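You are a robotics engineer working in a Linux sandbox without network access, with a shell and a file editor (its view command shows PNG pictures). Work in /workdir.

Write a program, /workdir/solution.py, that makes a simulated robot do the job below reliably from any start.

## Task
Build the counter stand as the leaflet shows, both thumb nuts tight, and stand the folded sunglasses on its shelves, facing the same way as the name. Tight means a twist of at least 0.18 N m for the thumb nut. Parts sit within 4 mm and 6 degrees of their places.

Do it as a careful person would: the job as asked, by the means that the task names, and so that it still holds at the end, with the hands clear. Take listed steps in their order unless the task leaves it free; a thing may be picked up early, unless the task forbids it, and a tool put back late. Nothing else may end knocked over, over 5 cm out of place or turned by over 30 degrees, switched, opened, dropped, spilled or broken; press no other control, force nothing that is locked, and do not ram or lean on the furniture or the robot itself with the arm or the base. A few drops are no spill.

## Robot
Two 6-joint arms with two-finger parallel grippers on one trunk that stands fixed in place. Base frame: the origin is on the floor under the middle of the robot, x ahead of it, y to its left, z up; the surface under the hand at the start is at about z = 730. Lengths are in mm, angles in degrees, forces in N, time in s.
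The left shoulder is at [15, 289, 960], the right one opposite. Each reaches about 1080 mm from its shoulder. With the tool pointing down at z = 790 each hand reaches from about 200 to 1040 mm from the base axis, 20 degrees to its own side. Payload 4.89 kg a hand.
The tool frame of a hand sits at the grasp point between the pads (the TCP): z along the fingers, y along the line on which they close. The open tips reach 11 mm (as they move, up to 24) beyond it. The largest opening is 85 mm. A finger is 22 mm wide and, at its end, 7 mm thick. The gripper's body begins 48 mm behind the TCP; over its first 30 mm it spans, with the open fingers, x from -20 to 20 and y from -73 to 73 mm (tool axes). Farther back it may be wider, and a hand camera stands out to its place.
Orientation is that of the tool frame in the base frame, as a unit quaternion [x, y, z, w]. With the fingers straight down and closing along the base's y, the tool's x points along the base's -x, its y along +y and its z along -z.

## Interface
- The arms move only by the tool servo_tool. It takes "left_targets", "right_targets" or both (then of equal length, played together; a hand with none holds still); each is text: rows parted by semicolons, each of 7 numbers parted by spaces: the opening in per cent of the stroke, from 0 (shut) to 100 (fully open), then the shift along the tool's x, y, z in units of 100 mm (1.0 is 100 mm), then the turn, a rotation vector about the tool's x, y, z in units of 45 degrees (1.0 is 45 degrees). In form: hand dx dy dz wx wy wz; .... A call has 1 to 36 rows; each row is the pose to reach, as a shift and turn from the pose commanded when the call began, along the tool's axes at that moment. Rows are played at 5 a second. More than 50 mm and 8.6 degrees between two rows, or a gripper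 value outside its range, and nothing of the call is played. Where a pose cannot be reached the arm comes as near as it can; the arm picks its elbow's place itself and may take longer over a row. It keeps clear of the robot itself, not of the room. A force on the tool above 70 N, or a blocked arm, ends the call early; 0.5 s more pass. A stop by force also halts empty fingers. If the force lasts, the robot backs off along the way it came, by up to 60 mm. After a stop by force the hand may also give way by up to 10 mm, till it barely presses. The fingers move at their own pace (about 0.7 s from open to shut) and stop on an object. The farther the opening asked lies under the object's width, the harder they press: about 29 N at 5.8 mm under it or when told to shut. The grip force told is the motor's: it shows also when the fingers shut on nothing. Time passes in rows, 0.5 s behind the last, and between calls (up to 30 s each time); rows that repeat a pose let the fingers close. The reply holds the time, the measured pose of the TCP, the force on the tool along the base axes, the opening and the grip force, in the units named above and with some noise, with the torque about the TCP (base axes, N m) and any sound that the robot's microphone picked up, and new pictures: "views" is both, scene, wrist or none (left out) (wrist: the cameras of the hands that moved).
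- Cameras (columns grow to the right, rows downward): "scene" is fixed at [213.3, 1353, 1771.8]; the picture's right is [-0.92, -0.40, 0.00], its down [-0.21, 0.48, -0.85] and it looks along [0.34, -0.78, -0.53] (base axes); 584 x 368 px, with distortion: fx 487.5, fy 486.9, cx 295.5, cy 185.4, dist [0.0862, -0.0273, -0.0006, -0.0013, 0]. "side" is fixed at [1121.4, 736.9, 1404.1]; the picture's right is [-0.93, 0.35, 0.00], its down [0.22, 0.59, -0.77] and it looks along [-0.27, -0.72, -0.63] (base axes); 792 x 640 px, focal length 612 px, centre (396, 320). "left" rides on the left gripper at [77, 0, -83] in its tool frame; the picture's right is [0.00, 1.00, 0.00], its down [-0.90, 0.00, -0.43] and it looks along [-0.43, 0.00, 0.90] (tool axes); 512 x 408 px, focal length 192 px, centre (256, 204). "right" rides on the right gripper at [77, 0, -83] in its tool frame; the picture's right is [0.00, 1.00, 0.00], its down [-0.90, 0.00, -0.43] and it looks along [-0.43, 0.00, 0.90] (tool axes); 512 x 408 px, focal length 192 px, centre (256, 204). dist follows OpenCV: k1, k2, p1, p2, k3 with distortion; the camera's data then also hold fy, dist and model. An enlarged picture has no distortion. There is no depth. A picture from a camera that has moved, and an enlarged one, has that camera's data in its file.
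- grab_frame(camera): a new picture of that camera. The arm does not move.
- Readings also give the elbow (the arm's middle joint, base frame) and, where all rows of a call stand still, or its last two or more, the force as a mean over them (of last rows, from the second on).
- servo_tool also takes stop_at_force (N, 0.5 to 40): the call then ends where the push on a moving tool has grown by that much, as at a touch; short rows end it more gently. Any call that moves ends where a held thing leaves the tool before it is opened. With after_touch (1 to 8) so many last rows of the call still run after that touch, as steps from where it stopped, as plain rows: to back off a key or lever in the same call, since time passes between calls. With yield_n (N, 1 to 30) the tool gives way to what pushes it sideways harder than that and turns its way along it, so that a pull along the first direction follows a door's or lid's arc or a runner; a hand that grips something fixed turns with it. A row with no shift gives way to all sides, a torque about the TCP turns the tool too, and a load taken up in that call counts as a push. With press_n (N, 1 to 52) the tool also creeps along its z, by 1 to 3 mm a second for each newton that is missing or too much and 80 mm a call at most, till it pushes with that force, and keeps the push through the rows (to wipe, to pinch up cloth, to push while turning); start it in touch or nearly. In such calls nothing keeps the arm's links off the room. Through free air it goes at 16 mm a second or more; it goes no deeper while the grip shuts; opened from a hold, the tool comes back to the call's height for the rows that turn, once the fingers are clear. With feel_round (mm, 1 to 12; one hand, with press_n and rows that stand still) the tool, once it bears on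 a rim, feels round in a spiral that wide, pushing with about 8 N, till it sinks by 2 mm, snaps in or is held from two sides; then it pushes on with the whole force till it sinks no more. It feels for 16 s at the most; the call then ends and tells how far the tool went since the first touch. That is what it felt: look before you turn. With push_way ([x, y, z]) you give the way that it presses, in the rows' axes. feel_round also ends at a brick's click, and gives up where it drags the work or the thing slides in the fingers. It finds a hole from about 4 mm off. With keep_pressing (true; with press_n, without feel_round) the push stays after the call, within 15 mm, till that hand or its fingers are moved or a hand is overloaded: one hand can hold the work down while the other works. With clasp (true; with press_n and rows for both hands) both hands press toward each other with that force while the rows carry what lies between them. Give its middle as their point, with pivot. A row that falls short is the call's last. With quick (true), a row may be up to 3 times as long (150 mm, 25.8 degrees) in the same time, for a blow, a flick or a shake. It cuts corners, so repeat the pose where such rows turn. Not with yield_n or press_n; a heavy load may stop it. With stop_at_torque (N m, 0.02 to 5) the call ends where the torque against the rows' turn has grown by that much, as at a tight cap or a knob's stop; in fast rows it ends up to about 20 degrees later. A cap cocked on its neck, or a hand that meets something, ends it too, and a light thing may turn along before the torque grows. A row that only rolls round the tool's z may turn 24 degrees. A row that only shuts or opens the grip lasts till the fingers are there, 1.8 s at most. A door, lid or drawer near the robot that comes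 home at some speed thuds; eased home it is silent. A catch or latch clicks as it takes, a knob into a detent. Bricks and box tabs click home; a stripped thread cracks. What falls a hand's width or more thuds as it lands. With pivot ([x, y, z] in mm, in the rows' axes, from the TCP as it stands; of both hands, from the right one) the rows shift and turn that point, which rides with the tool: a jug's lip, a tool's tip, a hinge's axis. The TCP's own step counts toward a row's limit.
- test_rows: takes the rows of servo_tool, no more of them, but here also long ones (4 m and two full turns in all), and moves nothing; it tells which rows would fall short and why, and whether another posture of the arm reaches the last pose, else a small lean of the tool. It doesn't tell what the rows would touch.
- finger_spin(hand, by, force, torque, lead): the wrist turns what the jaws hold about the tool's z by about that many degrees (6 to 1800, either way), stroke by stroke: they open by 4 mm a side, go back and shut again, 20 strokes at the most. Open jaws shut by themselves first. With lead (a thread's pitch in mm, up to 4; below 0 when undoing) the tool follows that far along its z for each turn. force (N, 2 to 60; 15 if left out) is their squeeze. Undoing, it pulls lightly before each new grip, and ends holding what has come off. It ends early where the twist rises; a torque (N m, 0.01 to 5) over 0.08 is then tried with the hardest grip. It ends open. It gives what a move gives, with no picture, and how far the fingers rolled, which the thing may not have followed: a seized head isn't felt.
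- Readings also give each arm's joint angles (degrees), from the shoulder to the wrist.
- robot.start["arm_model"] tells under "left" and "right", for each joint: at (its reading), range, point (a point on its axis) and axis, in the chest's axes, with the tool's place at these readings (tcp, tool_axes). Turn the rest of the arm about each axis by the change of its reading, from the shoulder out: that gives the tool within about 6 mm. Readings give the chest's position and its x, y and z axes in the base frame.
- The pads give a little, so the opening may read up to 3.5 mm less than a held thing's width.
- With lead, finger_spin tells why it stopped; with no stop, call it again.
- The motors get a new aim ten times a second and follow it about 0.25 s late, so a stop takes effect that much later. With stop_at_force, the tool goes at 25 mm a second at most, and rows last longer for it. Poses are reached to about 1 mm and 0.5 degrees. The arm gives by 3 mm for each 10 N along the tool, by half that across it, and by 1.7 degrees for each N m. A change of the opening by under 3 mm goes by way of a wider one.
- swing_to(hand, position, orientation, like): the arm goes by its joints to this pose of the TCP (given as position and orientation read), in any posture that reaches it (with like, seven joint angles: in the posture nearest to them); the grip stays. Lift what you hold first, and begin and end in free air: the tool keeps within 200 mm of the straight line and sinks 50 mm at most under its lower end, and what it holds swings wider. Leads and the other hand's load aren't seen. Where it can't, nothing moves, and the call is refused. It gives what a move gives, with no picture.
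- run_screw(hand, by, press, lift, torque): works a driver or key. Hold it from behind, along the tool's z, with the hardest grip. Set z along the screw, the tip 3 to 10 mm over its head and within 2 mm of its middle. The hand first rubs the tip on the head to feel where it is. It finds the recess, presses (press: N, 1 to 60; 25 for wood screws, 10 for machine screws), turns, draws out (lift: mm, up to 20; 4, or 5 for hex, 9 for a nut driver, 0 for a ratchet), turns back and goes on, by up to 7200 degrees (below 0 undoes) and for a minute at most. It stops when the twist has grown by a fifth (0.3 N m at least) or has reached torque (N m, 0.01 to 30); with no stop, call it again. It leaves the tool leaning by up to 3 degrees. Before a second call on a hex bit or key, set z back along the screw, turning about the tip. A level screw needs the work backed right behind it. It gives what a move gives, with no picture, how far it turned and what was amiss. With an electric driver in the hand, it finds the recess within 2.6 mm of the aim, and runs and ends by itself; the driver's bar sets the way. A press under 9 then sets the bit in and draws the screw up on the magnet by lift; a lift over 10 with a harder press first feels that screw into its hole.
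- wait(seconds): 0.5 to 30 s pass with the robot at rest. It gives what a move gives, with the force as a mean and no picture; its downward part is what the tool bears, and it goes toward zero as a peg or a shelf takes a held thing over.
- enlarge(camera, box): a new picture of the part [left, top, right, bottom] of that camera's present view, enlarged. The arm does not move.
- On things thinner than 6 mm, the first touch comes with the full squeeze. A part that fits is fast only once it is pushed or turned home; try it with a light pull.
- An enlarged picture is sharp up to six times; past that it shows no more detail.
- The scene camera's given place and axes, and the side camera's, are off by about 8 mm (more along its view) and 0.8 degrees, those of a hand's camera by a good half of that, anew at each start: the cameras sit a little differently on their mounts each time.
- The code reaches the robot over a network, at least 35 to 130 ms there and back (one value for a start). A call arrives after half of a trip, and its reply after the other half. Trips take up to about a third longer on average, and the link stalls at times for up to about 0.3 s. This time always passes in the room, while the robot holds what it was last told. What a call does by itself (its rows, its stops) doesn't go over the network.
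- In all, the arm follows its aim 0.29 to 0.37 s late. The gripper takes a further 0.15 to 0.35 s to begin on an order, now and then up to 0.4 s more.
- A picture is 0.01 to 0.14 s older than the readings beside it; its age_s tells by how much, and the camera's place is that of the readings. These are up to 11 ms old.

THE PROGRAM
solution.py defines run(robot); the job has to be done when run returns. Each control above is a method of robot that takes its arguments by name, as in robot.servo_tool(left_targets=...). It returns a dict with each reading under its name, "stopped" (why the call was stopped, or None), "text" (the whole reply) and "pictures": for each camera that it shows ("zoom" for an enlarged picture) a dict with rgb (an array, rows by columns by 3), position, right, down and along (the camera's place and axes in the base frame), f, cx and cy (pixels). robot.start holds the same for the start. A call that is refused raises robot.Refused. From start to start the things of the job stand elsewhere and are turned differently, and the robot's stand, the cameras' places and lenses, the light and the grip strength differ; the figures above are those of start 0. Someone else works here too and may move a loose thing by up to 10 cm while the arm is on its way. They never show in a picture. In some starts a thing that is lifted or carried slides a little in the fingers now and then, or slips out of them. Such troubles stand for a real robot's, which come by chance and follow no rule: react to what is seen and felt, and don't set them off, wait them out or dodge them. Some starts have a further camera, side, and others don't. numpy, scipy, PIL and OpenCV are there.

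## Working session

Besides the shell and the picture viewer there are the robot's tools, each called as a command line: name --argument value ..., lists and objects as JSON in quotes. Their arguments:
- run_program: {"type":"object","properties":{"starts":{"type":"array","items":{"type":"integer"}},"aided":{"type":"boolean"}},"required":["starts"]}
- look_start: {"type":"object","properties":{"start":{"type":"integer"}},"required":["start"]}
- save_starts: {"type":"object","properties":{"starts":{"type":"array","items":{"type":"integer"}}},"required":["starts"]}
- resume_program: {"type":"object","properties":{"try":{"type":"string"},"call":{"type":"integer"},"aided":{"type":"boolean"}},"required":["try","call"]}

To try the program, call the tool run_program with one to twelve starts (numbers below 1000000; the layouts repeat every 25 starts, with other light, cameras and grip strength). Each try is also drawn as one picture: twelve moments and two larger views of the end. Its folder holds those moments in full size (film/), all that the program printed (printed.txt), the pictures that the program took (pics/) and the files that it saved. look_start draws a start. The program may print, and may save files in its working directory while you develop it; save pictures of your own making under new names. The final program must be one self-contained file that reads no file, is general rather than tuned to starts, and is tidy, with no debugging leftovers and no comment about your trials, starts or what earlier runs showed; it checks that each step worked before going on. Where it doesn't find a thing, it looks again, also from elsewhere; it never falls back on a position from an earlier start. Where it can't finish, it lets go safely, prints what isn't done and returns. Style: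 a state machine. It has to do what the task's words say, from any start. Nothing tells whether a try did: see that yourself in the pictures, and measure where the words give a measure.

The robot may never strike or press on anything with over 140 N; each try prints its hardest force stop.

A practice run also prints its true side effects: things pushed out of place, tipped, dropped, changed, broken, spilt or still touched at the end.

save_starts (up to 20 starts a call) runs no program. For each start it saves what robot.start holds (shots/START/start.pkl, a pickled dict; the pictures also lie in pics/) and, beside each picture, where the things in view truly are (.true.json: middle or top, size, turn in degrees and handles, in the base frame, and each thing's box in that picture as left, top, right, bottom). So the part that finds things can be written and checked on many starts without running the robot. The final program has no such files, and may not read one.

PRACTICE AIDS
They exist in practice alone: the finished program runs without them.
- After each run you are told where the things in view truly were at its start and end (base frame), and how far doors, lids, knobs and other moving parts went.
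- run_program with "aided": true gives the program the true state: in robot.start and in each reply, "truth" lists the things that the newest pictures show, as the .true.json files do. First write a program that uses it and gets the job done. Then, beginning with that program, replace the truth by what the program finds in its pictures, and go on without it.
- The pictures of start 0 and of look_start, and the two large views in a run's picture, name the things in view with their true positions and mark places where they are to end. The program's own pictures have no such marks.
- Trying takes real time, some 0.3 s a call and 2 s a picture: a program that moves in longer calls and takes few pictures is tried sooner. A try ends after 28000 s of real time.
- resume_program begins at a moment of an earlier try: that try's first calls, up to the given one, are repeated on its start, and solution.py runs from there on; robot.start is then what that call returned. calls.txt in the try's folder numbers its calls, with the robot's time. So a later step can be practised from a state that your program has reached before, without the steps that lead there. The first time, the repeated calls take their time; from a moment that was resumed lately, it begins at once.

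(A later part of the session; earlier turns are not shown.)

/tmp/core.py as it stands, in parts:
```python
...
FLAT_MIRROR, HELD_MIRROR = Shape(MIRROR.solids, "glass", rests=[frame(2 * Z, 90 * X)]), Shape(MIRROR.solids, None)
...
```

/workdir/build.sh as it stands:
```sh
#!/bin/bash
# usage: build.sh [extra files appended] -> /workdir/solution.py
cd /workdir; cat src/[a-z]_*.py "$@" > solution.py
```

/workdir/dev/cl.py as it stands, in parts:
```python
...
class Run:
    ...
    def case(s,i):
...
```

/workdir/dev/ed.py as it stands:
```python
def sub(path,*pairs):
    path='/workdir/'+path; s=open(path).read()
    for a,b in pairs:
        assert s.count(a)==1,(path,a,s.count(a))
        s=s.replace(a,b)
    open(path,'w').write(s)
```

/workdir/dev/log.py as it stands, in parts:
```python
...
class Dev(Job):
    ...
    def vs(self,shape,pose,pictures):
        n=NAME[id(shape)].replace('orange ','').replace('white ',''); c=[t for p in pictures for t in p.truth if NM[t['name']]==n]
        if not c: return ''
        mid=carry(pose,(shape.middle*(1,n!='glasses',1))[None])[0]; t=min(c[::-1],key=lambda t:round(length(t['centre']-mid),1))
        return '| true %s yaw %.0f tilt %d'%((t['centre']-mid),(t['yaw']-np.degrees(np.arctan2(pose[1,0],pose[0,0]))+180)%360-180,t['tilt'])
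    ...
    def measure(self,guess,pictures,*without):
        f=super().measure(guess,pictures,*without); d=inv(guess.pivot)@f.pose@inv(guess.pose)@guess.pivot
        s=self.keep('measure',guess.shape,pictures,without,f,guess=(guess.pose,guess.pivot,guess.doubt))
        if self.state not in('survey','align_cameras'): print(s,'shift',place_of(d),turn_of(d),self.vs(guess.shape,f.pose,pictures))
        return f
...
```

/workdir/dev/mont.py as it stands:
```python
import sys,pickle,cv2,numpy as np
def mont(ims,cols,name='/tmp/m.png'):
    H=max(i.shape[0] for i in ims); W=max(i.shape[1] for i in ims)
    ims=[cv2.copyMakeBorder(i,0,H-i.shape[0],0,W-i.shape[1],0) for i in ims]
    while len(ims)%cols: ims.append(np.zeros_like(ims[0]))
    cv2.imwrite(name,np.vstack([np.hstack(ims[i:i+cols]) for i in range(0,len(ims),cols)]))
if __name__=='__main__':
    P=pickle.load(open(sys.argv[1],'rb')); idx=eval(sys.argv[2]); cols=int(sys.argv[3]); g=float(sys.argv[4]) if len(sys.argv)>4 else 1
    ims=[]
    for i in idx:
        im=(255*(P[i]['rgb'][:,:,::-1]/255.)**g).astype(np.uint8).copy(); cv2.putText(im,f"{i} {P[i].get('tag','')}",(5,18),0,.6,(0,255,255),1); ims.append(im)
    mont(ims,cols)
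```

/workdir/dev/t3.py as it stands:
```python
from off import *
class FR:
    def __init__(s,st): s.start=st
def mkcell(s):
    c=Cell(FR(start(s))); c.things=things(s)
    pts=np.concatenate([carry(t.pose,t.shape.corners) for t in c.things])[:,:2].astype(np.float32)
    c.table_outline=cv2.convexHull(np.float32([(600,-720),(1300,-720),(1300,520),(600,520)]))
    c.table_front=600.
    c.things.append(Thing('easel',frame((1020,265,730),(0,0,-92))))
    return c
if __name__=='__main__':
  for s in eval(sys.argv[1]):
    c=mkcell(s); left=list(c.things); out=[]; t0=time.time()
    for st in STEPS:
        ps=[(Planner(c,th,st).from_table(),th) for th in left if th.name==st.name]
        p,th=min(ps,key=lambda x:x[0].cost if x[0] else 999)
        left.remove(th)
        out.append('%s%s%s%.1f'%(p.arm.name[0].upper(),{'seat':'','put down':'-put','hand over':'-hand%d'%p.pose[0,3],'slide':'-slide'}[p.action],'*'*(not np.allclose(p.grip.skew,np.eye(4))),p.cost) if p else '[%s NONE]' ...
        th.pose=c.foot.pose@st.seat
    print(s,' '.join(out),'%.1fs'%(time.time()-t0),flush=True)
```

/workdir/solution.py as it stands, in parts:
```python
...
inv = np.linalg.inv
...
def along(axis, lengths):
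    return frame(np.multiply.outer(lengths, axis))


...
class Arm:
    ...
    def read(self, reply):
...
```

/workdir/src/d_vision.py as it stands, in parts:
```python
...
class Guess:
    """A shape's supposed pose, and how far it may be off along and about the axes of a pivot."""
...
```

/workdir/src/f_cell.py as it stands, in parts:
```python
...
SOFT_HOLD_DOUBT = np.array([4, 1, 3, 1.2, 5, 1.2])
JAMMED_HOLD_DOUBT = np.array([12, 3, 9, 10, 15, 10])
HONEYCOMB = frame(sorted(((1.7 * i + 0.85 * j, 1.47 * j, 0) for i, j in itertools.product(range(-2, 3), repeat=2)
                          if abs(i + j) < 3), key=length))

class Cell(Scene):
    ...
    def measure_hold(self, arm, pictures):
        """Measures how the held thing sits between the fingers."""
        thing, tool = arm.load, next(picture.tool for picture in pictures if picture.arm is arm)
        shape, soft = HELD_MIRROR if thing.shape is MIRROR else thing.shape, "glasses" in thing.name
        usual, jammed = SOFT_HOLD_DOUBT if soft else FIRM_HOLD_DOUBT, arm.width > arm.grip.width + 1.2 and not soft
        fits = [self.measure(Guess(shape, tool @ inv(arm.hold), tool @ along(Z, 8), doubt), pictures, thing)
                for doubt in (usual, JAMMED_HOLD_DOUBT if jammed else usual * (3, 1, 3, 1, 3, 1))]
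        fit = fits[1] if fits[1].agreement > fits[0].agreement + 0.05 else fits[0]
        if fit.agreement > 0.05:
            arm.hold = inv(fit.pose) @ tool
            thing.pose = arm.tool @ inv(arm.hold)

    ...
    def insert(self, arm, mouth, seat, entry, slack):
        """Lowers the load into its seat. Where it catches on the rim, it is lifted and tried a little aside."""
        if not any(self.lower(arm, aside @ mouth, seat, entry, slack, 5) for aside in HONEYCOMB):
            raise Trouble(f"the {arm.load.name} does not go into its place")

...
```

```bash
cd /workdir; cat dev/cl.py | head -70; echo ------; cat dev/t19.py; echo -----; cat dev/t6.py | head -40; ls runs | tail -30
```

```text
from vl import *
ALL=dict(SHAPES,stud=STUD,pads=PADS)
NEWCAMS=pickle.load(open('/workdir/dev/newcams.pkl','rb'))
class Run:
    def __init__(s,run):
        s.C,s.raw=pickle.load(open(f'/workdir/runs/{run}/cases.pkl','rb')); s.arms={n:A(n) for n in('left','right')}; s.cache={}; s.name=run
        if not s.raw[0].get('new'):
            st=start(int(run.split('start')[1]))
            for h in s.arms:
                d=st['pictures'][h]; m=frame_of_axes(d['position'],d['right'],d['down'],d['along'])
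                far={('4','right'):4.04,('12','right'):2.4}.get((run.split('start')[1],h),0)
                b=place_of(m@along(Z,-far)@inv(CAMERA_MOUNT))-place_of(Arm(h,st).tool)
                for p in s.raw.values():
                    if p['arm']==h: p['mount']=frame(-b)@p['mount']@along(Z,-far)
    def pic(s,n):
        if n not in s.cache:
            if len(s.cache)>40: s.cache.clear()
            s.cache[n]=pic_of(s.raw[n],s.arms); s.cache[n].truth=s.raw[n]['truth']
        return s.cache[n]
    def case(s,i):
        c=s.C[i]; S=Scene(); S.table_outline=c['outline']; S.things=[Thing(n,p) for n,p,w in c['things']]
        for n,(e,t) in c['cams'].items(): s.arms[n].errors,s.arms[n].table_tone=e[:6],t
        if s.name in NEWCAMS and c['state'] not in('survey','align_cameras'):
            for n,a in s.arms.items(): a.errors=NEWCAMS[s.name][n][:6]
        wo=[t for t,(n,p,w) in zip(S.things,c['things']) if w]
        held=c['state'] in('mount','hand_over','put_down','put_back') and 'guess' in c and c['guess'][2][4]>=5
        for a in s.arms.values(): a.load=wo[0] if held else None
        g=Guess(ALL[c['shape']],*c['guess']) if 'guess' in c else None
        return S,g,[s.pic(n) for n in c['pics']],wo
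NM2=dict(NM,**{'sample sunglasses':'glasses'})
def vs(name,pose,P):
    shape=ALL[name]; n=name.split()[-1] if 'glasses' in name else name; c=[t for p in P for t in p.truth if NM2[t['name']]==n]
    if not c: return None
    mid=carry(pose,(shape.middle*(1,n!='glasses',1))[None])[0]; t=min(c[::-1],key=lambda t:round(length(t['centre']-mid),1))
    return np.r_[t['centre']-mid,(t['yaw']-np.degrees(np.arctan2(pose[1,0],pose[0,0]))+180)%360-180,t['tilt']]
def show(run,idx,k=.8,cols=3,tint=False,crop=None):
    R=Run(run) if isinstance(run,str) else run; ims=[]
    for i in idx:
        S,g,P,wo=R.case(i); c=R.C[i]; sh=ALL[c['shape']]
        for p in P[:4]:
            ims.append(draw(p,[(sh,c['fit']['pose'])]+([(sh,g.pose,(0,0,255))] if g and 0 else []),k,boxes=S.solids(*wo),label='#%d %s'%(i,p.arm.name),crop=crop))
            if tint: ims.append(cv2.resize(cv2.cvtColor((p.tint(sh.colour)*255).astype(np.uint8),cv2.COLOR_GRAY2BGR),None,fx=k,fy=k))
    mont(ims,cols)
if __name__=='__main__': show(sys.argv[1],eval(sys.argv[2]),*map(eval,sys.argv[3:]))
------
import pickle,numpy as np
np.set_printoptions(precision=2,suppress=True,linewidth=200)
D=sum((pickle.load(open(f'/tmp/t18_{h}.pkl','rb')) for h in(0,1)),[])
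for s in('short post','long post','upright','board','shelf','nut'):
    for k in D[0][3]:
        E=np.array([d[3][k][0] for d in D if d[2]==s and d[3][k][0] is not None]); y=(E[:,3]+45)%90-45; xy=np.hypot(E[:,0],E[:,1])
        tilt=np.array([np.degrees(np.arccos(min(1,d[3][k][1][2,2]))) for d in D if d[2]==s and d[3][k][0] is not None])-E[:,4]
        print('%-10s %4s n%d xy rms %.2f max %.1f | z rms %.2f max %.1f | yaw rms %.2f max %.1f | tilt rms %.2f max %.1f'%(s,k,len(E),np.sqrt((xy**2).mean()),xy.max(),E[:,2].std(),abs(E[:,2]).max(),np.sqrt((y**2).mean()),abs(y).max(),tilt.std(),abs(tilt).max()))
-----
"""planner on a logged state"""
from t3 import *
def cell_of(run,i=-1):
    C,_=pickle.load(open(f'/workdir/runs/{run}/cases.pkl','rb')); k=C[i]
    c=Cell(FR(start(int(run.split('start')[1])%25))); c.table_outline=k['outline']; c.table_front=c.table_outline[:,0,0].min(); c.things=[Thing(n,p) for n,p,w in k['things']]
    b=c.named('block')[0]
    for t in c.things:
        if t.name in('upright','mirror','short post','long post') and length(place_of(inv(b.pose)@t.pose)[:2])<110: t.carrier,t.rise=b,26
    return c
def desc(g): return 'spot %s lean %.0f'%(g.spot,np.degrees(np.arctan2(-g.tool[0,2] if abs(g.tool[1,1])>.5 else -g.tool[1,2],-g.tool[2,2])))
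def diag(c,th,st):
    P=Planner(c,th,st); pk=P.picks(th.shape.grips)
    for a in c.arms:
        g,k=pk.get(a,([],[])); e,ek=P.endings[a]
        print(' ',a.name,'picks',len(g),[(desc(x),round(y,1)) for x,y in list(zip(g,k))[:4]]); print('      ends',len(e),[(desc(x),round(y,1)) for x,y in list(zip(e,ek))[:4]])
    p=P.from_table(); print('  plan',p and (p.action,p.cost))
if __name__=='__main__':
    c=cell_of('015_start24'); diag(c,c.named('mirror')[0],STEPS[8])
    c=cell_of('015_start17'); diag(c,c.named('nut')[0],STEPS[4])
    for s,k in((14,2),(14,3),(18,8)):
        c=mkcell(s); left=list(c.things)
        for st in STEPS[:k]:
            th=[t for t in left if t.name==st.name][0]; left.remove(th); th.pose=c.foot.pose@st.seat
        for th in left:
            if th.name==STEPS[k].name: print(s,k,th.name,th.pose[:3,3],turn_of(th.pose)[2],'foot',c.foot.pose[:3,3],turn_of(c.foot.pose)[2]); diag(c,th,STEPS[k])
020_start57
020_start60
020_start68
020_start73
021_start0
021_start11
021_start43
021_start7
022_start101
022_start103
022_start106
022_start110
022_start113
022_start115
022_start116
022_start119
022_start123
022_start98
023_start200
023_start202
023_start204
023_start205
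023_start207
023_start208
023_start209
023_start211
023_start212
023_start214
023_start217
023_start218
```

```bash
cd /workdir; sed -n 1,330p src/d_vision.py
```

```text
# ---------------------------------------------------------------------------- vision

FRAME_SIZE = np.array([512, 408])
FOCAL = 191.8
EDGE_WAYS = 8
FOUND = 0.2
MOUNT_DOUBT = np.array([4, 4, 8, 0.5, 0.5, 0.5])
CONTRASTS = {"brass": ("black", "slate"), "orange": ("black", "slate"), "maple": ("black", "slate"),
             "black": ("maple",), "white": ("black", "maple"), "glass": ("slate",)}


def ramp(values, zero, one):
    return np.clip((values - zero) / (one - zero), 0, 1)


def all_of(*shares):
    return np.minimum.reduce(shares)


def shifted(shifts):
    """Frames from rows of three shifts and three turns."""
    return frame(shifts[..., :3], shifts[..., 3:])


def sample(image, pixels):
    """The image's values between its pixels."""
    rows = pixels.reshape(-1, pixels.shape[-2], 2).astype(np.float32)
    values = cv2.remap(image, rows, None, cv2.INTER_LINEAR, borderMode=cv2.BORDER_REPLICATE)
    return values.reshape(pixels.shape[:-1] + image.shape[2:])


def tangents_of(edges):
    return unit(np.cross(edges[:, 1], edges[:, 2]))


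def showing(edges, eyes):
    """How plainly edges show from the eyes (in their own frame): 1 on the outline, less on a crease."""
    first, second = (eyes @ edges[:, side].T > (edges[:, 0] * edges[:, side]).sum(-1) for side in (1, 2))
    return (first ^ second) + np.float32(0.5) * (first & second & ((edges[:, 1] * edges[:, 2]).sum(-1) < 0.7))


class Picture:
    """A picture from a hand camera, with the boxes of the robot that may hide things in it."""

    def __init__(self, data, arm, screens):
        self.rgb, self.arm, self.tool, self.screens = data["rgb"], arm, arm.tool, screens
        self.focal, self.centre = data["f"], np.array([data["cx"], data["cy"]]) - 0.5
        self.size = np.array(self.rgb.shape[1::-1])

    @property
    def smooth(self):
        return cv2.GaussianBlur(self.rgb.astype(np.float32), (0, 0), 0.8) + 6

    @property
    def tone(self):
        return np.log(self.smooth)

    @property
    def camera(self):
        return self.camera_with(self.arm.errors)

    def camera_with(self, errors):
        return self.tool @ CAMERA_MOUNT @ shifted(errors)

    def pixels(self, local):
        """Where points in the camera's frame show."""
        return self.focal * local[..., :2] / np.maximum(local[..., 2:], 1) + self.centre

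    def project(self, points):
        return self.pixels(carry(inv(self.camera), points))

    def within(self, pixels, margin=3):
        return ((pixels > margin) & (pixels < self.size - 1 - margin)).all(-1)

    def rays(self, pixels):
        local = np.concatenate([(pixels - self.centre) / self.focal, np.ones_like(pixels[..., :1])], -1)
        return local @ self.camera[:3, :3].T

    def depths(self, boxes):
        """The depth of the nearest box at each pixel."""
        grid = np.stack(np.meshgrid(*(np.arange(1.5, size, 4) for size in self.size)), -1)
        depths = np.full(grid.shape[:2], 1e4, np.float32)
        for shape, corners in zip(boxes, carry(inv(self.camera) @ boxes, CUBE)):
            if corners[:, 2].max() > 0:
                pixels = self.pixels(corners) / 4
                (left, top), (right, bottom) = np.clip([pixels.min(0) - 1, pixels.max(0) + 2], 0, 1e4).astype(int)
                part = np.s_[top:bottom, left:right]
                hits = first_hit(self.camera[None, :3, 3], self.rays(grid[part]), shape[None])
                depths[part] = np.minimum(depths[part], hits)
        return cv2.resize(cv2.erode(depths, np.ones((2, 2))), self.size, interpolation=cv2.INTER_NEAREST)

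    def tint(self, colour):
        """For each pixel, from 0 to 1, how well it fits a material. Colours count relative to the table's."""
        red, light, blue = np.moveaxis(self.tone - self.arm.table_tone, -1, 0)
        red, blue = red - light, blue - light
        match colour:
            case "table":
                return all_of(ramp(abs(blue), 0.07, 0.045), ramp(abs(red), 0.05, 0.03), ramp(light, -0.7, -0.5))
            case "maple":
                return all_of(ramp(red - blue, 0.08, 0.14), ramp(red, 0.025, 0.05), ramp(red, 0.22, 0.15),
                              ramp(blue, -0.33, -0.25))
            case "slate":
                return all_of(ramp(blue - red, 0.16, 0.23), ramp(light, -1.5, -1.2))
            case "black":
                glossy = all_of(ramp(blue, 0.02, 0.045), ramp(light, -0.1, -0.3), ramp(blue - red, 0.23, 0.17))
                return np.maximum(all_of(ramp(light, -0.8, -1.2), ramp(blue, -0.1, 0)), glossy)
            case "brass":
                glaring = all_of(ramp(light, 0.2, 0.3), ramp(blue, -0.04, -0.09), ramp(red, 0.04, 0.02))
                return np.maximum(all_of(ramp(blue, -0.17, -0.33), ramp(red + 0.15 * blue, 0.22, 0.14)), glaring)
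            case "orange":
                return ramp(red + 0.15 * blue, 0.14, 0.3)
            case "paper":
                paper = all_of(ramp(blue, 0.025, 0.045), ramp(light, -0.7, -0.5), ramp(blue - red, 0.15, 0.11))
                return cv2.morphologyEx(cv2.medianBlur(paper, 5), cv2.MORPH_CLOSE, self.disc(90))
            case "white":
                plain = cv2.morphologyEx(cv2.GaussianBlur(blue, (0, 0), 1.5), cv2.MORPH_OPEN, self.disc(40))
                return all_of(ramp(blue - np.clip(plain, -0.02, 0.03), 0.015, 0.04), ramp(light, -0.95, -0.7))
            case "glass":
                return 1 - np.maximum(self.tint("table"), 0.5 * all_of(self.tint("slate"), ramp(light, -1, -0.8)))
            case "pit":
                depth = cv2.morphologyEx(light, cv2.MORPH_BLACKHAT, self.disc(40))
                return all_of(ramp(depth, 0.1, 0.3), ramp(blue, 0.06, 0.02), ramp(red, 0.08, 0.05))

    def disc(self, size):
        """A patch that covers about `size` of the table."""
        return np.ones([int(size * self.focal / (self.camera[2, 3] - TABLE_HEIGHT)) | 1] * 2, np.uint8)

    def relief(self):
        """The picture scaled so that its grain has slopes of about 1, and less where it is bright."""
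        smooth = self.smooth
        grain = max(np.percentile(np.abs(np.gradient(smooth, axis=1)), 35), 0.12)
        return np.log(smooth + 100) * np.float32(100 / grain)

    def edge_distances(self):
        """For each of the ways an edge can run, each pixel's distance from the nearest such edge, in quarter pixels."""
        dx, dy = (cv2.Sobel(self.relief, cv2.CV_32F, *order) for order in ((1, 0), (0, 1)))
        edges = cv2.Canny(dx.astype(np.int16), dy.astype(np.int16), 36, 72, L2gradient=True) > 0
        ways = np.arctan2(2 * (dx * dy).sum(-1), (dx ** 2 - dy ** 2).sum(-1)) / 2 + np.pi / 2
        near = [edges & (np.cos(2 * (ways - k * np.pi / EDGE_WAYS)) > 0.75) for k in range(EDGE_WAYS)]
        distances = (cv2.distanceTransform((~mask).astype(np.uint8), cv2.DIST_L2, 3) for mask in near)
        return np.array([np.minimum(4 * np.minimum(plane, 64) + 0.5, 255).astype(np.uint8) for plane in distances])

    def edge_matches(self, edges, pose, reach, boxes):
        """Seeks the plain edges of a thing within `reach`: their points, normals, image places and weights."""
        eye = place_of(self.camera)
        points = carry(pose, edges[:, 0])
        pixels = self.project(points)
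        ways = self.project(points + tangents_of(edges) @ pose[:3, :3].T) - pixels
        scales = self.focal / np.maximum((points - eye) @ self.camera[:3, 2], 1)
        weights = showing(edges, place_of(inv(pose) @ self.camera)) * self.within(pixels, 5) * length(ways) / scales
        live = weights > 0.15
        live[live] = ~hidden(eye, points[live], boxes)
        if not live.any():
            return None
        pixels, ways, scales = pixels[live], unit(ways[live]), scales[live]
        normals, span = ways[:, ::-1] * (1, -1), np.maximum(reach * scales, 2.0)
        shares = np.linspace(-1, 1, 25)
        line = pixels[:, None] + np.multiply.outer(span, shares)[..., None] * normals[:, None]
        low, high = (sum(sample(self.relief, line + (aside * ways + side * normals)[:, None])
                         for aside in (-1.5, 0, 1.5)) for side in (-0.5, 0.5))
        slopes = length(high - low) / 3
        before, middle, after = slopes[:, :-2], slopes[:, 1:-1], slopes[:, 2:]
        merits = ((middle > before) & (middle >= after) & (middle > 4.5)) * np.sqrt(middle) * np.exp(-shares[1:-1] ** 2)
        best = np.arange(len(line)), merits.argmax(1)
        fine = (before - after)[best] / np.minimum(2 * (before + after - 2 * middle)[best], -1e-9)
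        offsets = span * (shares[1:-1][best[1]] + np.clip(fine, -0.5, 0.5) * (shares[1] - shares[0]))
        found = (merits[best] > 0) * ramp(middle[best], 3, 25)
        return Matches(self, edges[live, 0], normals / np.hypot(0.25 * scales, 0.45)[:, None],
                       pixels + offsets[:, None] * normals, weights[live], found)


@dataclass
class Matches:
    """Points on a thing's edges and where a picture shows them. The normals scale pixels to likely errors.

    They are `on_hand` if the points are given in the frame of the tool that carries the camera.
    """
    picture: Picture
    points: np.ndarray
    normals: np.ndarray
    pixels: np.ndarray
    weights: np.ndarray
    found: np.ndarray
    on_hand: bool = False

    def misses(self, poses, errors):
        poses = self.picture.tool if self.on_hand else poses
        local = carry(inv(self.picture.camera_with(errors)) @ poses, self.points)
        return ((self.picture.pixels(local) - self.pixels) * self.normals).sum(-1)


class View:
    """A picture made ready to judge poses of one shape by its colour and its edges."""

    def __init__(self, picture, shape, depths, bare):
        """`depths` are those of the other things; `bare` marks where the background is plain."""
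        self.picture, self.shape, self.depths = picture, shape, depths
        gain = 2 * picture.tint(shape.colour) - 1 if shape.colour else 0 * depths
        self.gain = np.where(bare, gain, np.minimum(gain, 0.2))
        self.edge_gain = np.where(bare, 1, 0.6).astype(np.float32)
        self.spill = np.maximum(gain, 0) * bare
        self.likely = self.gain > 0.4
        self.keep(shape.edges, shape.faces, np.zeros((0, 3)))

    def keep(self, edges, faces, halo):
        """Takes samples of the shape's edges and faces, and of the points round it, to judge by."""
        rng = np.random.default_rng(0)
        self.edges, self.faces, self.halo = (rng.permutation(rows)[:240].astype(np.float32)
                                             for rows in (edges, faces, halo))
        self.mean_area = length(self.shape.faces[:, 1]).sum() / 4 * len(self.faces) / len(faces)

    def focus(self, pose):
        """Leaves out what the shape itself hides at about this pose, and adds points just beyond its outline."""
        eye, solids = place_of(inv(pose) @ self.picture.camera), self.shape.solids
        edges, faces = (rows[~hidden(eye, rows[:, 0] + 1.5 * unit(rows[:, 1:].sum(1)), solids)]
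                        for rows in (self.shape.edges, self.shape.faces))
        halo = edges[:, 0] + (2 + 2 * length(eye) / self.picture.focal) * unit(edges[:, 1:].sum(1))
        if len(edges) and len(faces):
            self.keep(edges, faces, halo[np.isinf(first_hit(eye[None], halo - eye, grown(solids, 1)))])

    def proposals(self, rest, heights, tilt, count, rng):
        """Shifts that put some point of the shape on a patch of its colour.

        The shape lies as in `rest`, with its middle at one of the heights, and is propped up by about `tilt`.
        """
        pixels = np.argwhere(self.likely)[:, ::-1].astype(float)
        if not len(pixels):
            return np.zeros((0, 6))
        turns = about(Z, rng.uniform(-180, 180, count)) @ frame(turn=rng.normal(size=(count, 3)) * (tilt, tilt, 0))
        corners = carry(rest, self.shape.corners)
        heights = rng.choice(heights, count) + corners[:, 2].min() - carry(turns, corners)[..., 2].min(1)
        points = carry(turns @ rest, rng.choice(self.faces[:, 0], count)[:, None])[:, 0]
        eye, rays = place_of(self.picture.camera), self.picture.rays(rng.choice(pixels, count))
        places = eye + rays * ((heights + points[:, 2] - eye[2]) / rays[:, 2])[:, None] - points
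        return np.column_stack([places, turn_of(turns)])

    def locate(self, relative, points):
        """For each pose and point: the ray's slopes, the depth, the pixel's index and whether it is in sight."""
        picture = self.picture
        x, y, depth = np.moveaxis(relative[:, :3, :3] @ points.T + relative[:, :3, 3:], 1, 0)
        depth = np.maximum(depth, 1)
        slopes, seen, index = (x / depth, y / depth), depth > 20, 0
        for slope, centre, size, stride in zip(slopes, picture.centre, picture.size, (1, picture.size[0])):
            pixel = (slope * float(picture.focal) + float(centre + 0.5)).astype(np.int32)
            seen &= (pixel > 1) & (pixel < size - 2)
            index = index + pixel * np.int32(stride)
        index *= seen
        return slopes, depth, index, seen & (depth < self.depths.take(index) + 3)

    def agreement(self, poses, tolerance):
        """For each pose: how much speaks for it, and how much of the shape is in sight (about 1 if all)."""
        relative = (inv(self.picture.camera) @ poses).astype(np.float32)
        middles = carry(relative, self.shape.middle[None])[:, 0]
        margin = -0.7 * self.shape.radius * self.picture.focal / np.maximum(middles[:, 2:], 20)
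        live = self.picture.within(self.picture.pixels(middles), margin)
        scores, relative = np.zeros((2, len(poses))), relative[live]
        eyes = place_of(inv(relative))

        (right, down), depth, index, seen = self.locate(relative, self.edges[:, 0])
        dx, dy, dz = np.moveaxis(relative[:, :3, :3] @ tangents_of(self.edges).T, 1, 0)
        dx, dy = dx - dz * right, dy - dz * down
        bins = (np.arctan2(dy, dx) * (EDGE_WAYS / np.pi) + 2 * EDGE_WAYS + 0.5).astype(np.int32) % EDGE_WAYS
        distances = self.picture.edge_distances.take(bins * self.depths.size + index) / np.float32(4)
        hits = np.maximum(1 - distances / (float(tolerance * self.picture.focal) / depth + 1.5), -0.3)
        weights = showing(self.edges, eyes) * np.hypot(dx, dy)
        weights *= seen / (weights.sum(1, keepdims=True) + 1e-9)
        scores[:, live] = (weights * hits * self.edge_gain.take(index)).sum(1), weights.sum(1)

        *_, index, seen = self.locate(relative, self.faces[:, 0])
        areas = seen * np.maximum(eyes @ self.faces[:, 1].T - (self.faces[:, 0] * self.faces[:, 1]).sum(-1), 0)
        scale = 1 / (self.mean_area * length(middles[live]))
        scores[:, live] += scale * (areas * self.gain.take(index)).sum(1), scale * areas.sum(1)

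        *_, index, seen = self.locate(relative, self.halo)
        scores[0, live] -= (seen * self.spill.take(index)).sum(1) / (len(self.halo) + 1)
        return scores / 2


@dataclass
class Guess:
    """A shape's supposed pose, and how far it may be off along and about the axes of a pivot."""
    shape: Shape
    pose: np.ndarray
    pivot: np.ndarray
    doubt: np.ndarray

    def poses(self, shifts):
        return self.pivot @ shifted(shifts) @ inv(self.pivot) @ self.pose

    def search(self, views, shifts=None, scatter=None):
        """The shift that the views speak for most, by random search from the given or from likely shifts."""
        rng = np.random.default_rng(1)
        doubt = np.asarray(self.doubt, float)
        if shifts is None:
            shifts, scatter = rng.normal(size=(600, 6)) * doubt * np.linspace(0, 1.5, 600)[:, None], doubt * 0.4
        shifts = shifts[:, None]
        for chains, share in zip((60, 30, 16, 10, 6, 4, 2, 1, 1), (1, 0.8, 0.6, 0.45, 0.3, 0.2, 0.12, 0.1, 0)):
            flat = shifts.reshape(-1, 6)
            tolerance = 1 + share * min(np.max(scatter), 4)
            poses = self.poses(flat)
            gains, sights = np.hstack([sum(view.agreement(batch, tolerance) for view in views)
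                                       for batch in np.array_split(poses, len(poses) // 1000 + 1)])
            strains = ((flat / np.maximum(doubt, 1e-6)) ** 2).sum(1)
            scores = (gains / (sights + 0.4) - 0.004 * strains).reshape(shifts.shape[:2])
            best = shifts[np.arange(len(shifts)), scores.argmax(1)][np.argsort(-scores.max(1))]
            cells = np.round(best / (6 * share * scatter + 1e-3))
            best = best[np.sort(np.unique(cells, axis=0, return_index=True)[1])[:chains]]
            count = 10 + 100 // chains
            steps = rng.normal(size=(len(best), count, 6)) * scatter * share
            shifts = best[:, None] + steps * (np.arange(count) > 0)[:, None]
        return best[0]

    def matches(self, picture, pose, reach, boxes):
        screens = np.concatenate([picture.screens, boxes, pose @ self.shape.solids])
        return picture.edge_matches(self.shape.edges, pose, reach, screens)

    def adjust(self, matches, shift, reach, arms=()):
        """Fits the shift to the matches, and with it the errors of `arms`. Also gives the misses."""
        doubt = np.concatenate([self.doubt] + [MOUNT_DOUBT] * len(arms))
        values = np.concatenate([shift] + [arm.errors for arm in arms])
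        count = sum(len(match.points) for match in matches)
        matches = matches + [match for arm in arms for match in arm.landmarks]
        probes = np.vstack([0 * doubt, 0.01 * np.eye(len(doubt))])
        weights = np.concatenate([match.weights * match.found for match in matches])
        for _ in range(4):
            shifts, *errors = np.split(values + probes, 1 + len(arms), 1)
            poses, errors = self.poses(shifts), dict(zip(arms, errors))
            misses = np.hstack([match.misses(poses, errors.get(match.picture.arm, match.picture.arm.errors))
```

```bash
cd /workdir; ./build.sh dev/log.py; cat dev/vl.py | head -30; cat > dev/t20.py <<'EOF'
from cl import *
import glob,os
np.set_printoptions(precision=1,suppress=True,linewidth=200)
half=int(sys.argv[1])
for d in sorted(glob.glob('/workdir/runs/02[23]_start*'))[half::2]:
    R=Run(os.path.basename(d))
    i=0
    while i<len(R.C)-1:
        c=R.C[i]
        if c['kind']=='measure' and c['guess'][2][4]==5 and R.C[i+1]['kind']=='measure' and R.C[i+1]['pics']==c['pics']:
            a=max(c['fit']['agreement'],R.C[i+1]['fit']['agreement'])
            if a<0.25:
                S,g,P,wo=R.case(i)
                if c['shape']=='mirror': g.shape=HELD_MIRROR
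                for a_ in R.arms.values(): a_.load=wo[0]
                g.doubt=np.array([25,3,25,10,25,10.])
                f=S.measure(g,P,*wo)
                print(R.name,i,c['shape'],c['state'],'a %.2f'%a,vs(c['shape'],c['fit']['pose'],P),'wide %.2f'%f.agreement,vs(c['shape'],f.pose,P),flush=True)
            i+=1
        i+=1
EOF
cd dev; (timeout 550 python3 t20.py 0 > /tmp/t20_0.txt 2>&1 &) ; timeout 550 python3 t20.py 1 > /tmp/t20_1.txt 2>&1; sleep 5; cat /tmp/t20_0.txt /tmp/t20_1.txt
```

```text
from off import *
import types
from mont import mont
SHAPE=SHAPES
class A:
    def __init__(s,n): s.name=n; s.errors=np.zeros(6); s.load=None; s.landmarks=[]; s.table_tone=np.zeros(3,np.float32)
def pic_of(p,arms):
    m=p['mount']; arms[p['arm']].tool=m@inv(CAMERA_MOUNT); return Picture(dict(rgb=cv2.imdecode(p['png'],1),position=m[:3,3],right=m[:3,0],down=m[:3,1],along=m[:3,2],f=p['focal'],cx=p['centre'][0]+.5,cy=p['centre'][1]+.5),arms[p['arm']],p['screens'])
def load(run):
    C=pickle.load(open(f'/workdir/runs/{run}/cases.pkl','rb')); arms={n:A(n) for n in('left','right')}
    for c in C:
        c['P']=[pic_of(p,arms) for p in c['pics']]; c['T']=[Thing(n,T) for n,T in c['things']]
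    return C,arms
def solids(T,*wo): return np.concatenate([np.zeros((0,4,4))]+[t.pose@t.shape.solids for t in T if t not in wo])
def draw(pic,items,k=1.0,g=.7,boxes=None,crop=None,label=None):
    im=cv2.resize((255*(pic.rgb[:,:,::-1]/255.)**g).astype(np.uint8),None,fx=k,fy=k,interpolation=cv2.INTER_CUBIC)
    for shape,pose,*col in items:
        w=showing(shape.edges,place_of(inv(pose)@pic.camera)); P=carry(pose,shape.edges[:,0])
        hid=hidden(place_of(pic.camera),P,np.concatenate([pose@shape.solids]+([pic.screens,boxes] if boxes is not None else [])))
        for u,ww in zip(((pic.project(P)+.5)*k-.5)[~hid],w[~hid]):
            if ww>0 and abs(u).max()<5000: cv2.circle(im,tuple(np.round(u*16).astype(int)),10,col[0] if col else ((0,255,0) if ww>.7 else (255,255,0)),-1,cv2.LINE_AA,4)
    if crop:
        u=pic.project(carry(items[0][1],items[0][0].corners))*k; lo=np.clip(u.min(0)-crop,0,None).astype(int); hi=(u.max(0)+crop).astype(int); im=im[lo[1]:hi[1],lo[0]:hi[0]].copy()
    if label: cv2.putText(im,label,(3,14),0,.5,(0,255,255),1)
    return im
import os
def cal(run):
    C,arms=load(run); T=C[0]['T']; foot=[t for t in T if t.name=='foot'][0]
    f=f'/tmp/cal_{run}.pkl'
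    for n,a in arms.items():
import 2.2
022_start113 119 white glasses mount a 0.21 [ 0.1  0.6 -0.3  0.3  0. ] wide 0.21 [ 0.1  0.6 -0.4  0.3  0. ]
023_start204 121 white glasses put_down a 0.21 [-0.2 -0.5 -0.2 -0.1  1. ] wide 0.22 [-0.4 -0.9  0.1  0.1  1. ]
023_start204 127 white glasses mount a 0.21 [ 0.1 -0.8 -0.4 -0.1  1. ] wide 0.21 [ 0.3 -0.8 -0.5 -0.1  1. ]
023_start212 130 white glasses mount a 0.19 [-0.5  0.5  0.1 -0.1  0. ] wide 0.20 [-0.5  0.6  0.1 -0.1  0. ]
import 2.8
022_start110 111 white glasses mount a 0.22 [ 0.4 -0.2 -1.   0.2  0. ] wide 0.22 [ 0.4 -0.3 -1.   0.2  0. ]
022_start115 118 white glasses mount a 0.18 [ 0.   0.7 -0.9 -0.1  0. ] wide 0.17 [ 0.   0.7 -0.9 -0.1  0. ]
023_start211 128 white glasses mount a 0.21 [-0.2  0.  -1.1 -0.2  0. ] wide 0.21 [-0.2 -0.2 -1.3 -0.2  0. ]
023_start218 87 upright mount a 0.07 [  3.3  12.7 -25.6   0.1   7. ] wide 0.64 [ 0.7  0.5 -0.3  0.4  7. ]
023_start218 90 upright mount a 0.06 [  2.2  15.5 -19.6  -0.1   8. ] wide 0.53 [ -0.4   5.  -24.8   4.8   8. ]
023_start218 168 white glasses mount a 0.25 [-0.6  0.4 -0.3 -0.1  1. ] wide 0.25 [-0.6  0.4 -0.2 -0.1  1. ]
```

```bash
cd /workdir; cat > /tmp/e.py <<'EOF'
import sys; sys.path.insert(0,'/workdir/dev')
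from ed import sub
sub('src/f_cell.py',
("""JAMMED_HOLD_DOUBT = np.array([12, 3, 9, 10, 15, 10])
""","""JAMMED_HOLD_DOUBT = np.array([12, 3, 9, 10, 15, 10])
SLID_HOLD_DOUBT = np.array([25, 3, 25, 10, 25, 10])
"""),
("""        fits = [self.measure(Guess(shape, tool @ inv(arm.hold), tool @ along(Z, 8), doubt), pictures, thing)
                for doubt in (usual, JAMMED_HOLD_DOUBT if jammed else usual * (3, 1, 3, 1, 3, 1))]
        fit = fits[1] if fits[1].agreement > fits[0].agreement + 0.05 else fits[0]
        if fit.agreement > 0.05:
            arm.hold = inv(fit.pose) @ tool
""","""
        def fitted(doubt):
            return self.measure(Guess(shape, tool @ inv(arm.hold), tool @ along(Z, 8), doubt), pictures, thing)

        fits = [fitted(usual), fitted(JAMMED_HOLD_DOUBT if jammed else usual * (3, 1, 3, 1, 3, 1))]
        if max(fit.agreement for fit in fits) < 0.12:
            fits.append(fitted(SLID_HOLD_DOUBT))
        best = fits[np.argmax([fit.agreement - handicap for fit, handicap in zip(fits, (0, 0.05, 0.15))])]
        if best.agreement > 0.05:
            arm.hold = inv(best.pose) @ tool
"""))
EOF
python3 /tmp/e.py; sed -n '/def measure_hold/,/def hover/p' src/f_cell.py; ./build.sh; python3 -m pyflakes solution.py 2>/dev/null; python3 -c "import ast;ast.parse(open('/workdir/solution.py').read())"; wc solution.py; awk 'length>120' solution.py | wc -l; sed -n 330,608p src/d_vision.py
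```

```text
    def measure_hold(self, arm, pictures):
        """Measures how the held thing sits between the fingers."""
        thing, tool = arm.load, next(picture.tool for picture in pictures if picture.arm is arm)
        shape, soft = HELD_MIRROR if thing.shape is MIRROR else thing.shape, "glasses" in thing.name
        usual, jammed = SOFT_HOLD_DOUBT if soft else FIRM_HOLD_DOUBT, arm.width > arm.grip.width + 1.2 and not soft

        def fitted(doubt):
            return self.measure(Guess(shape, tool @ inv(arm.hold), tool @ along(Z, 8), doubt), pictures, thing)

        fits = [fitted(usual), fitted(JAMMED_HOLD_DOUBT if jammed else usual * (3, 1, 3, 1, 3, 1))]
        if max(fit.agreement for fit in fits) < 0.12:
            fits.append(fitted(SLID_HOLD_DOUBT))
        best = fits[np.argmax([fit.agreement - handicap for fit, handicap in zip(fits, (0, 0.05, 0.15))])]
        if best.agreement > 0.05:
            arm.hold = inv(best.pose) @ tool
            thing.pose = arm.tool @ inv(arm.hold)

    def hover(self, arm, pose, entry, spot):
  2247  13695 115741 solution.py
0
            misses = np.hstack([match.misses(poses, errors.get(match.picture.arm, match.picture.arm.errors))
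                                for match in matches])
            slopes = (misses[1:] - misses[0]) * 100 * doubt[:, None]
            trust = 0.15 * weights / (1 + (misses[0] / reach) ** 2) ** 1.5
            values -= doubt * np.linalg.solve((slopes * trust) @ slopes.T + np.eye(len(doubt)),
                                              slopes @ (trust * misses[0]) + values / np.maximum(doubt, 1e-9))
        for arm, errors in zip(arms, values[6:].reshape(-1, 6)):
            arm.errors = errors
        return values[:6], misses[0, :count]

    def polish(self, pictures, boxes, shift, reaches=(2.5, 1.5, 1, 1), arms=()):
        """Draws the shape's edges onto those in the pictures."""
        quality = 0.0
        for reach in reaches:
            pose = self.poses(shift)
            matches = list(filter(None, (self.matches(picture, pose, reach, boxes) for picture in pictures)))
            if matches:
                shift, misses = self.adjust(matches, shift, reach, arms)
                hits = (np.concatenate([match.found for match in matches]) > 0) & (np.abs(misses) < 2)
                quality = np.average(hits, weights=np.concatenate([match.weights for match in matches]))
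        return Fit(self.poses(shift), quality)


@dataclass
class Fit:
    """A measured pose, the share of its edges that were found, how well it agrees and how much of it shows."""
    pose: np.ndarray
    quality: float = 0.0
    agreement: float = 0.0
    sight: float = 0.0

    @property
    def worth(self):
        return self.agreement * min(2 * self.sight, 1)

    @property
    def merit(self):
        """Like the worth, for the choice among fits to the same pictures."""
        return self.agreement * self.sight / (self.sight + 1)

    @property
    def plausible(self):
        return self.worth > 0.12


class Scene:
    """The table and the things on it, and the ways to find them in pictures."""

    def __init__(self):
        self.table = TABLE_HEIGHT
        self.table_outline, self.table_front = None, 450.0
        self.things = []

    def named(self, name):
        return [thing for thing in self.things if thing.name == name]

    @property
    def foot(self):
        return self.named("foot")[0]

    def solids(self, *without):
        solids = [thing.pose @ thing.shape.solids for thing in self.things if thing not in without]
        return np.concatenate([np.zeros((0, 4, 4)), *solids])

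    def find_table(self, pictures):
        """Learns the table's colour in each camera, and its outline where the leaflet's easel leaves it in sight."""
        grid = np.stack(np.meshgrid(np.arange(400.0, 1500, 5), np.arange(-1100.0, 1100, 5), self.table), -1)[:, :, 0]
        middle = grid[(np.abs(grid - (850, -50, self.table)) < (200, 450, 1)).all(-1)]
        for arm in {picture.arm for picture in pictures}:
            own = [(picture, picture.project(middle)) for picture in pictures if picture.arm is arm]
            tones = np.concatenate([sample(picture.tone, pixels[None])[0, picture.within(pixels)]
                                    for picture, pixels in own])
            arm.table_tone = np.median(tones - tones[:, 1:2], 0) + np.median(tones[:, 1])
        self.discover("easel", pictures)
        top = np.zeros(grid.shape[:2], np.uint8)
        for picture in pictures:
            pixels, clear = picture.project(grid), picture.depths(grown(self.solids(), 15)) > 5000
            top |= (sample(picture.tint("table") * clear, pixels) > 0.5) & picture.within(pixels)
        _, labels, sizes, _ = cv2.connectedComponentsWithStats(cv2.morphologyEx(top, cv2.MORPH_OPEN, np.ones((7, 7))))
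        top = (labels > 0) & (sizes[labels, -1] > sizes[1:, -1].max() / 10)
        self.table_outline, self.table_front = cv2.convexHull(grid[top, :2].astype(np.float32)), grid[top, 0].min()

    def inland(self, point):
        """How far a point lies within the table's outline."""
        return cv2.pointPolygonTest(self.table_outline, (float(point[0]), float(point[1])), True)

    def table_mask(self, picture):
        """Where a picture shows the table top, or things in front of it."""
        corners = np.insert(self.table_outline[:, 0], 2, self.table, 1)
        local = carry(inv(picture.camera), np.concatenate(np.linspace(corners, np.roll(corners, 1, 0), 20)))
        mask = np.zeros(picture.size[::-1], np.uint8)
        if (local[:, 2] > 15).sum() > 2:
            cv2.fillConvexPoly(mask, cv2.convexHull(picture.pixels(local[local[:, 2] > 15]).astype(np.int32)), 1)
        return cv2.erode(mask, np.ones((9, 9))) > 0

    def views(self, shape, pictures, *without):
        """The pictures made ready for a shape, allowing for all things but those named."""
        unlike = CONTRASTS.get(shape.colour, ()) + ("pit",)
        plain = [thing for thing in self.things if thing.shape.colour in unlike]
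        rest = [thing for thing in self.things if thing not in plain]
        aloft = shape in (EASEL, PADS) or any(picture.arm.load in without for picture in pictures)
        views = []
        for picture in pictures:
            robot = picture.depths(picture.screens)
            clutter, backdrop = (picture.depths(self.solids(*without, *others)) for others in (plain, rest))
            bare = (clutter > 5000) & ((robot > 5000) | ("black" in unlike))
            if not aloft:
                bare &= self.table_mask(picture) | (backdrop < 5000)
            views.append(View(picture, shape, np.minimum.reduce([robot, clutter, backdrop]), bare))
        return views

    def find(self, shape, pictures, *without, fallen=False):
        """The best place for a shape: upright on the table or, if it has fallen, lying or leaning anywhere."""
        if not fallen:
            return self.scan(self.views(shape, pictures, *without), without, frame(), [self.table])
        levels = [self.table] + [base.corners[:, 2].max() for base in self.named("foot") + self.named("block")]
        looks = {look: self.views(look, pictures, *without) for look in [shape] + [FLAT_MIRROR] * (shape is MIRROR)}
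        lying, leaning = (max((self.scan(looks[look], without, rest, levels, tilt)
                               for look in looks for rest in look.rests), key=Fit.merit.fget) for tilt in (0, 20))
        return leaning if leaning.merit > lying.merit + 0.06 else lying

    def scan(self, views, without, rest, levels, tilt=0):
        """The best fit of the views' shape, lying as in `rest` on one of the levels, propped up by about `tilt`."""
        shape, rng = views[0].shape, np.random.default_rng(2)
        middle = carry(rest, shape.middle[None])[0]
        rest, areas = frame(-middle) @ rest, np.sqrt([view.likely.sum() for view in views])
        counts = 3000 * len(levels) * areas / (areas.sum() + 1e-9)
        shifts = np.concatenate([view.proposals(rest, levels + middle[2], tilt, int(count) + 1, rng)
                                 for view, count in zip(views, counts)])
        free = np.array([1, 1, tilt > 0, tilt > 0, tilt > 0, 1])
        scatter = (3 + shape.radius / 25) * np.repeat([1, 80 / shape.radius], 3)
        anywhere, fits = Guess(shape, rest, frame(), np.full(6, 1e4)), [Fit(frame())]
        while len(shifts) and len(fits) < 3 and fits[-1].worth < 0.4:
            best = anywhere.search(views, shifts, scatter * free)
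            guess = self.resting(shape, anywhere.poses(best), 5)
            fit = self.confirm(replace(guess, doubt=np.repeat(guess.doubt[[0, 5]], 3) * free), views, without)
            fits.append(fit if self.credible(shape, fit, without) else Fit(fit.pose))
            shifts = shifts[length(shifts[:, :3] - best[:3]) > 2 * shape.radius]
        return max(fits, key=Fit.merit.fget)

    def credible(self, shape, fit, without):
        """Whether a shape so placed is borne by something, sinks into nothing and would look as it does."""
        room = clearance(fit.pose @ shape.solids, self.solids(*without), 5)
        borne = room < 4 or carry(fit.pose, shape.corners)[:, 2].min() < self.table + 5
        if shape is FLAT_MIRROR:
            return borne and room > -11 and lies_flat(fit.pose)
        return borne and room > -4 and (shape is not MIRROR or fit.quality > 0.7)

    def resting(self, shape, pose, doubt):
        """The guess that a shape lies on the table near a pose."""
        pivot = frame(carry(pose, shape.middle[None])[0])
        return Guess(shape, pose, pivot, np.array([doubt, doubt, 0, 0, 0, min(60 * doubt / shape.radius, 20)]))

    def confirm(self, guess, views, without):
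        views = [copy.copy(view) for view in views if view.agreement(guess.pose[None], 1)[1, 0] > 0]
        if not views:
            return Fit(guess.pose)
        for view in views:
            view.focus(guess.pose)
        pictures, boxes = [view.picture for view in views], self.solids(*without)
        fit = max((guess.polish(pictures, boxes, shift) for shift in (guess.search(views), np.zeros(6))),
                  key=lambda fit: fit.quality)
        score, fit.sight = sum(view.agreement(fit.pose[None], 1)[:, 0] for view in views)
        fit.agreement = score / max(fit.sight, 0.05)
        return fit

    def measure(self, guess, pictures, *without):
        """The pose near a guess that the pictures show."""
        if guess.shape is MIRROR and lies_flat(guess.pose):
            guess = replace(guess, shape=FLAT_MIRROR)
        return self.confirm(guess, self.views(guess.shape, pictures, *without), without)

    def expected(self, thing, doubt):
        """The guess that a thing is still about where it was."""
        if not thing.carrier:
            return self.resting(thing.shape, thing.pose, doubt)
        shifts = (0.3, 1, 1) if thing.shape is MIRROR else [doubt] * 3
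        return Guess(thing.shape, thing.pose, thing.pose @ along(Z, 14), np.array([*shifts, 1.5, 1.5, 2]))

    def riders(self, thing):
        return [other for other in self.things if other.carrier is thing]

    def relocate(self, thing, pictures, fallen=False):
        """Updates the poses of a thing and of its riders. Tells how plainly the pictures show it, if at all."""
        riders = self.riders(thing)
        fit = self.measure(self.expected(thing, 3), pictures, thing)
        if fallen or fit.worth < 0.4 and fit.sight > 0.3 and not thing.carrier:
            elsewhere = self.find(thing.shape, pictures, thing, *riders, fallen=fallen)
            if elsewhere.worth > max(fit.worth + (0.12 if thing.carrier or not fallen else 0), FOUND):
                fit, thing.carrier, thing.rise, thing.unsure = elsewhere, None, Thing.rise, thing.name in MARKS
                if thing.shape is BLOCK:
                    fit.pose = min(fit.pose @ about(Z, [0, 180]), key=lambda pose: apart(pose, thing.pose)[1])
                if thing.shape is MIRROR:
                    fit.pose = min(fit.pose @ FLIPS["mirror"], key=lambda pose: pose[0, 2] - 2 * pose[2, 2])
        if fit.plausible:
            for rider in riders:
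                rider.pose = fit.pose @ inv(thing.pose) @ rider.pose
            thing.pose = fit.pose
        return fit.plausible * fit.worth

    def lacking(self, name):
        wanted = max(1, sum(step.name == name for step in STEPS))
        return wanted - len(self.named(name))

    def discover(self, name, pictures, fallen=False):
        """Adds the things of a name that are still lacking, as far as the pictures show them."""
        for _ in range(self.lacking(name)):
            fit = self.find(SHAPES[name], pictures, fallen=fallen)
            if fit.worth > FOUND:
                self.things.append(Thing(name, fit.pose, unsure=name in MARKS))
                if name == "block":
                    self.unpack(self.things[-1], pictures)

    def spot_foot(self, picture):
        """The foot's pose, if a picture shows its four holes."""
        _, _, sizes, middles = cv2.connectedComponentsWithStats((picture.tint("pit") > 0.5).astype(np.uint8))
        eye, rays = place_of(picture.camera), picture.rays(middles)
        depths = (self.table + FOOT_HEIGHT - eye[2]) / rays[:, 2]
        areas = sizes[:, 4] * (depths / picture.focal) ** 2 / -rays[:, 2]
        compact = sizes[:, 4] > 0.3 * sizes[:, 2:4].max(1) ** 2
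        holes = (eye + rays * depths[:, None])[(areas > 120) & (areas < 600) & compact]
        for left, right in itertools.permutations(holes - FOOT_HEIGHT * Z, 2):
            x = unit(right - left)
            pose = frame_of_axes((left + right) / 2, x, np.cross(Z, x), Z) @ along(Y, -FOOT_HOLES[0, 1])
            if length(carry(pose, np.insert(FOOT_HOLES, 2, FOOT_HEIGHT, 1))[:, None] - holes).min(1).max() < 8:
                return pose
        return None

    def unpack(self, block, pictures):
        """Adds the parts that stand in the block, which also tell which way round it is."""
        options = []
        for pose in block.pose @ about(Z, [0, 180]):
            parts = [Thing(name, pose @ place, block, 26) for name, place in BLOCK_PLACES]
            fits = [self.measure(self.expected(part, 1.5), pictures) for part in parts]
            options.append((sum(fit.worth for fit in fits), pose, parts, fits))
        _, block.pose, parts, fits = max(options, key=lambda option: option[0])
        self.things += [part for part, fit in zip(parts, fits) if fit.agreement > 0]

    def find_pads(self, picture):
        """Finds a hand's own pads in its picture, as landmarks for the fit of its camera's error."""
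        picture.screens = picture.screens[:0]
        guess = Guess(PADS, picture.tool, picture.tool, np.repeat([6, 0.6], 3))
        fit = self.measure(guess, [picture])
        if fit.quality > 0.7:
            match = guess.matches(picture, fit.pose, 1, picture.screens)
            picture.arm.landmarks = [replace(match, weights=8 * match.weights, on_hand=True)]

    def calibrate(self, pictures):
        """Fits the errors of the arms, and the foot's pose, to pictures of the foot."""
        spotted = {picture: pose for picture in pictures if (pose := self.spot_foot(picture)) is not None}
        if not spotted:
            return False
        poses = np.array(list(spotted.values()))
        pose = poses[length(place_of(poses)[:, None] - place_of(poses)).sum(1).argmin()]
        others = self.named("foot")
        boxes, arms = self.solids(*others), list(dict.fromkeys(picture.arm for picture in pictures))
        guess = Guess(FOOT, pose, pose, np.array([10, 10, 3, 0.05, 0.05, 3]))
        singles = {picture: self.measure(self.resting(FOOT, own, 3), [picture], *others)
                   for picture, own in spotted.items()}
        matches = [guess.matches(picture, fit.pose, 3, boxes) for picture, fit in singles.items()]
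        shift = guess.adjust(list(filter(None, matches)), np.zeros(6), 12, arms)[0]
        fit = guess.polish(pictures, boxes, shift, (6, 4, 3, 2, 1.5, 1, 1), arms)
        self.things = [thing for thing in self.things if thing not in others] + [Thing("foot", fit.pose)]
        return fit.quality > 0.5

    def markings(self, thing, pose, pictures):
        """How far the pictures show the marks of a thing where this pose has them (below zero: they are missing)."""
        signs = []
        for picture, mark in itertools.product(pictures, MARKS[thing.name]):
            points, eye = carry(pose, np.array([mark.points, mark.points + mark.aside])), place_of(picture.camera)
            if unit(points.mean((0, 1, 2)) - eye) @ pose[:3, :3] @ mark.inward > 0.35:
                pixels, screens = picture.project(points), np.concatenate([picture.screens, self.solids(thing)])
                seen = (picture.within(pixels) & ~hidden(eye, points, screens)).all((0, 1))
                if seen.mean() > 0.4:
                    on, beside = sample(picture.tone, pixels)[..., 1].mean(1)
                    signs.append(np.median(np.abs(on - beside)[seen]) / mark.contrast)
        return np.clip(np.array(signs) - 1, -1, 1).sum()
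```

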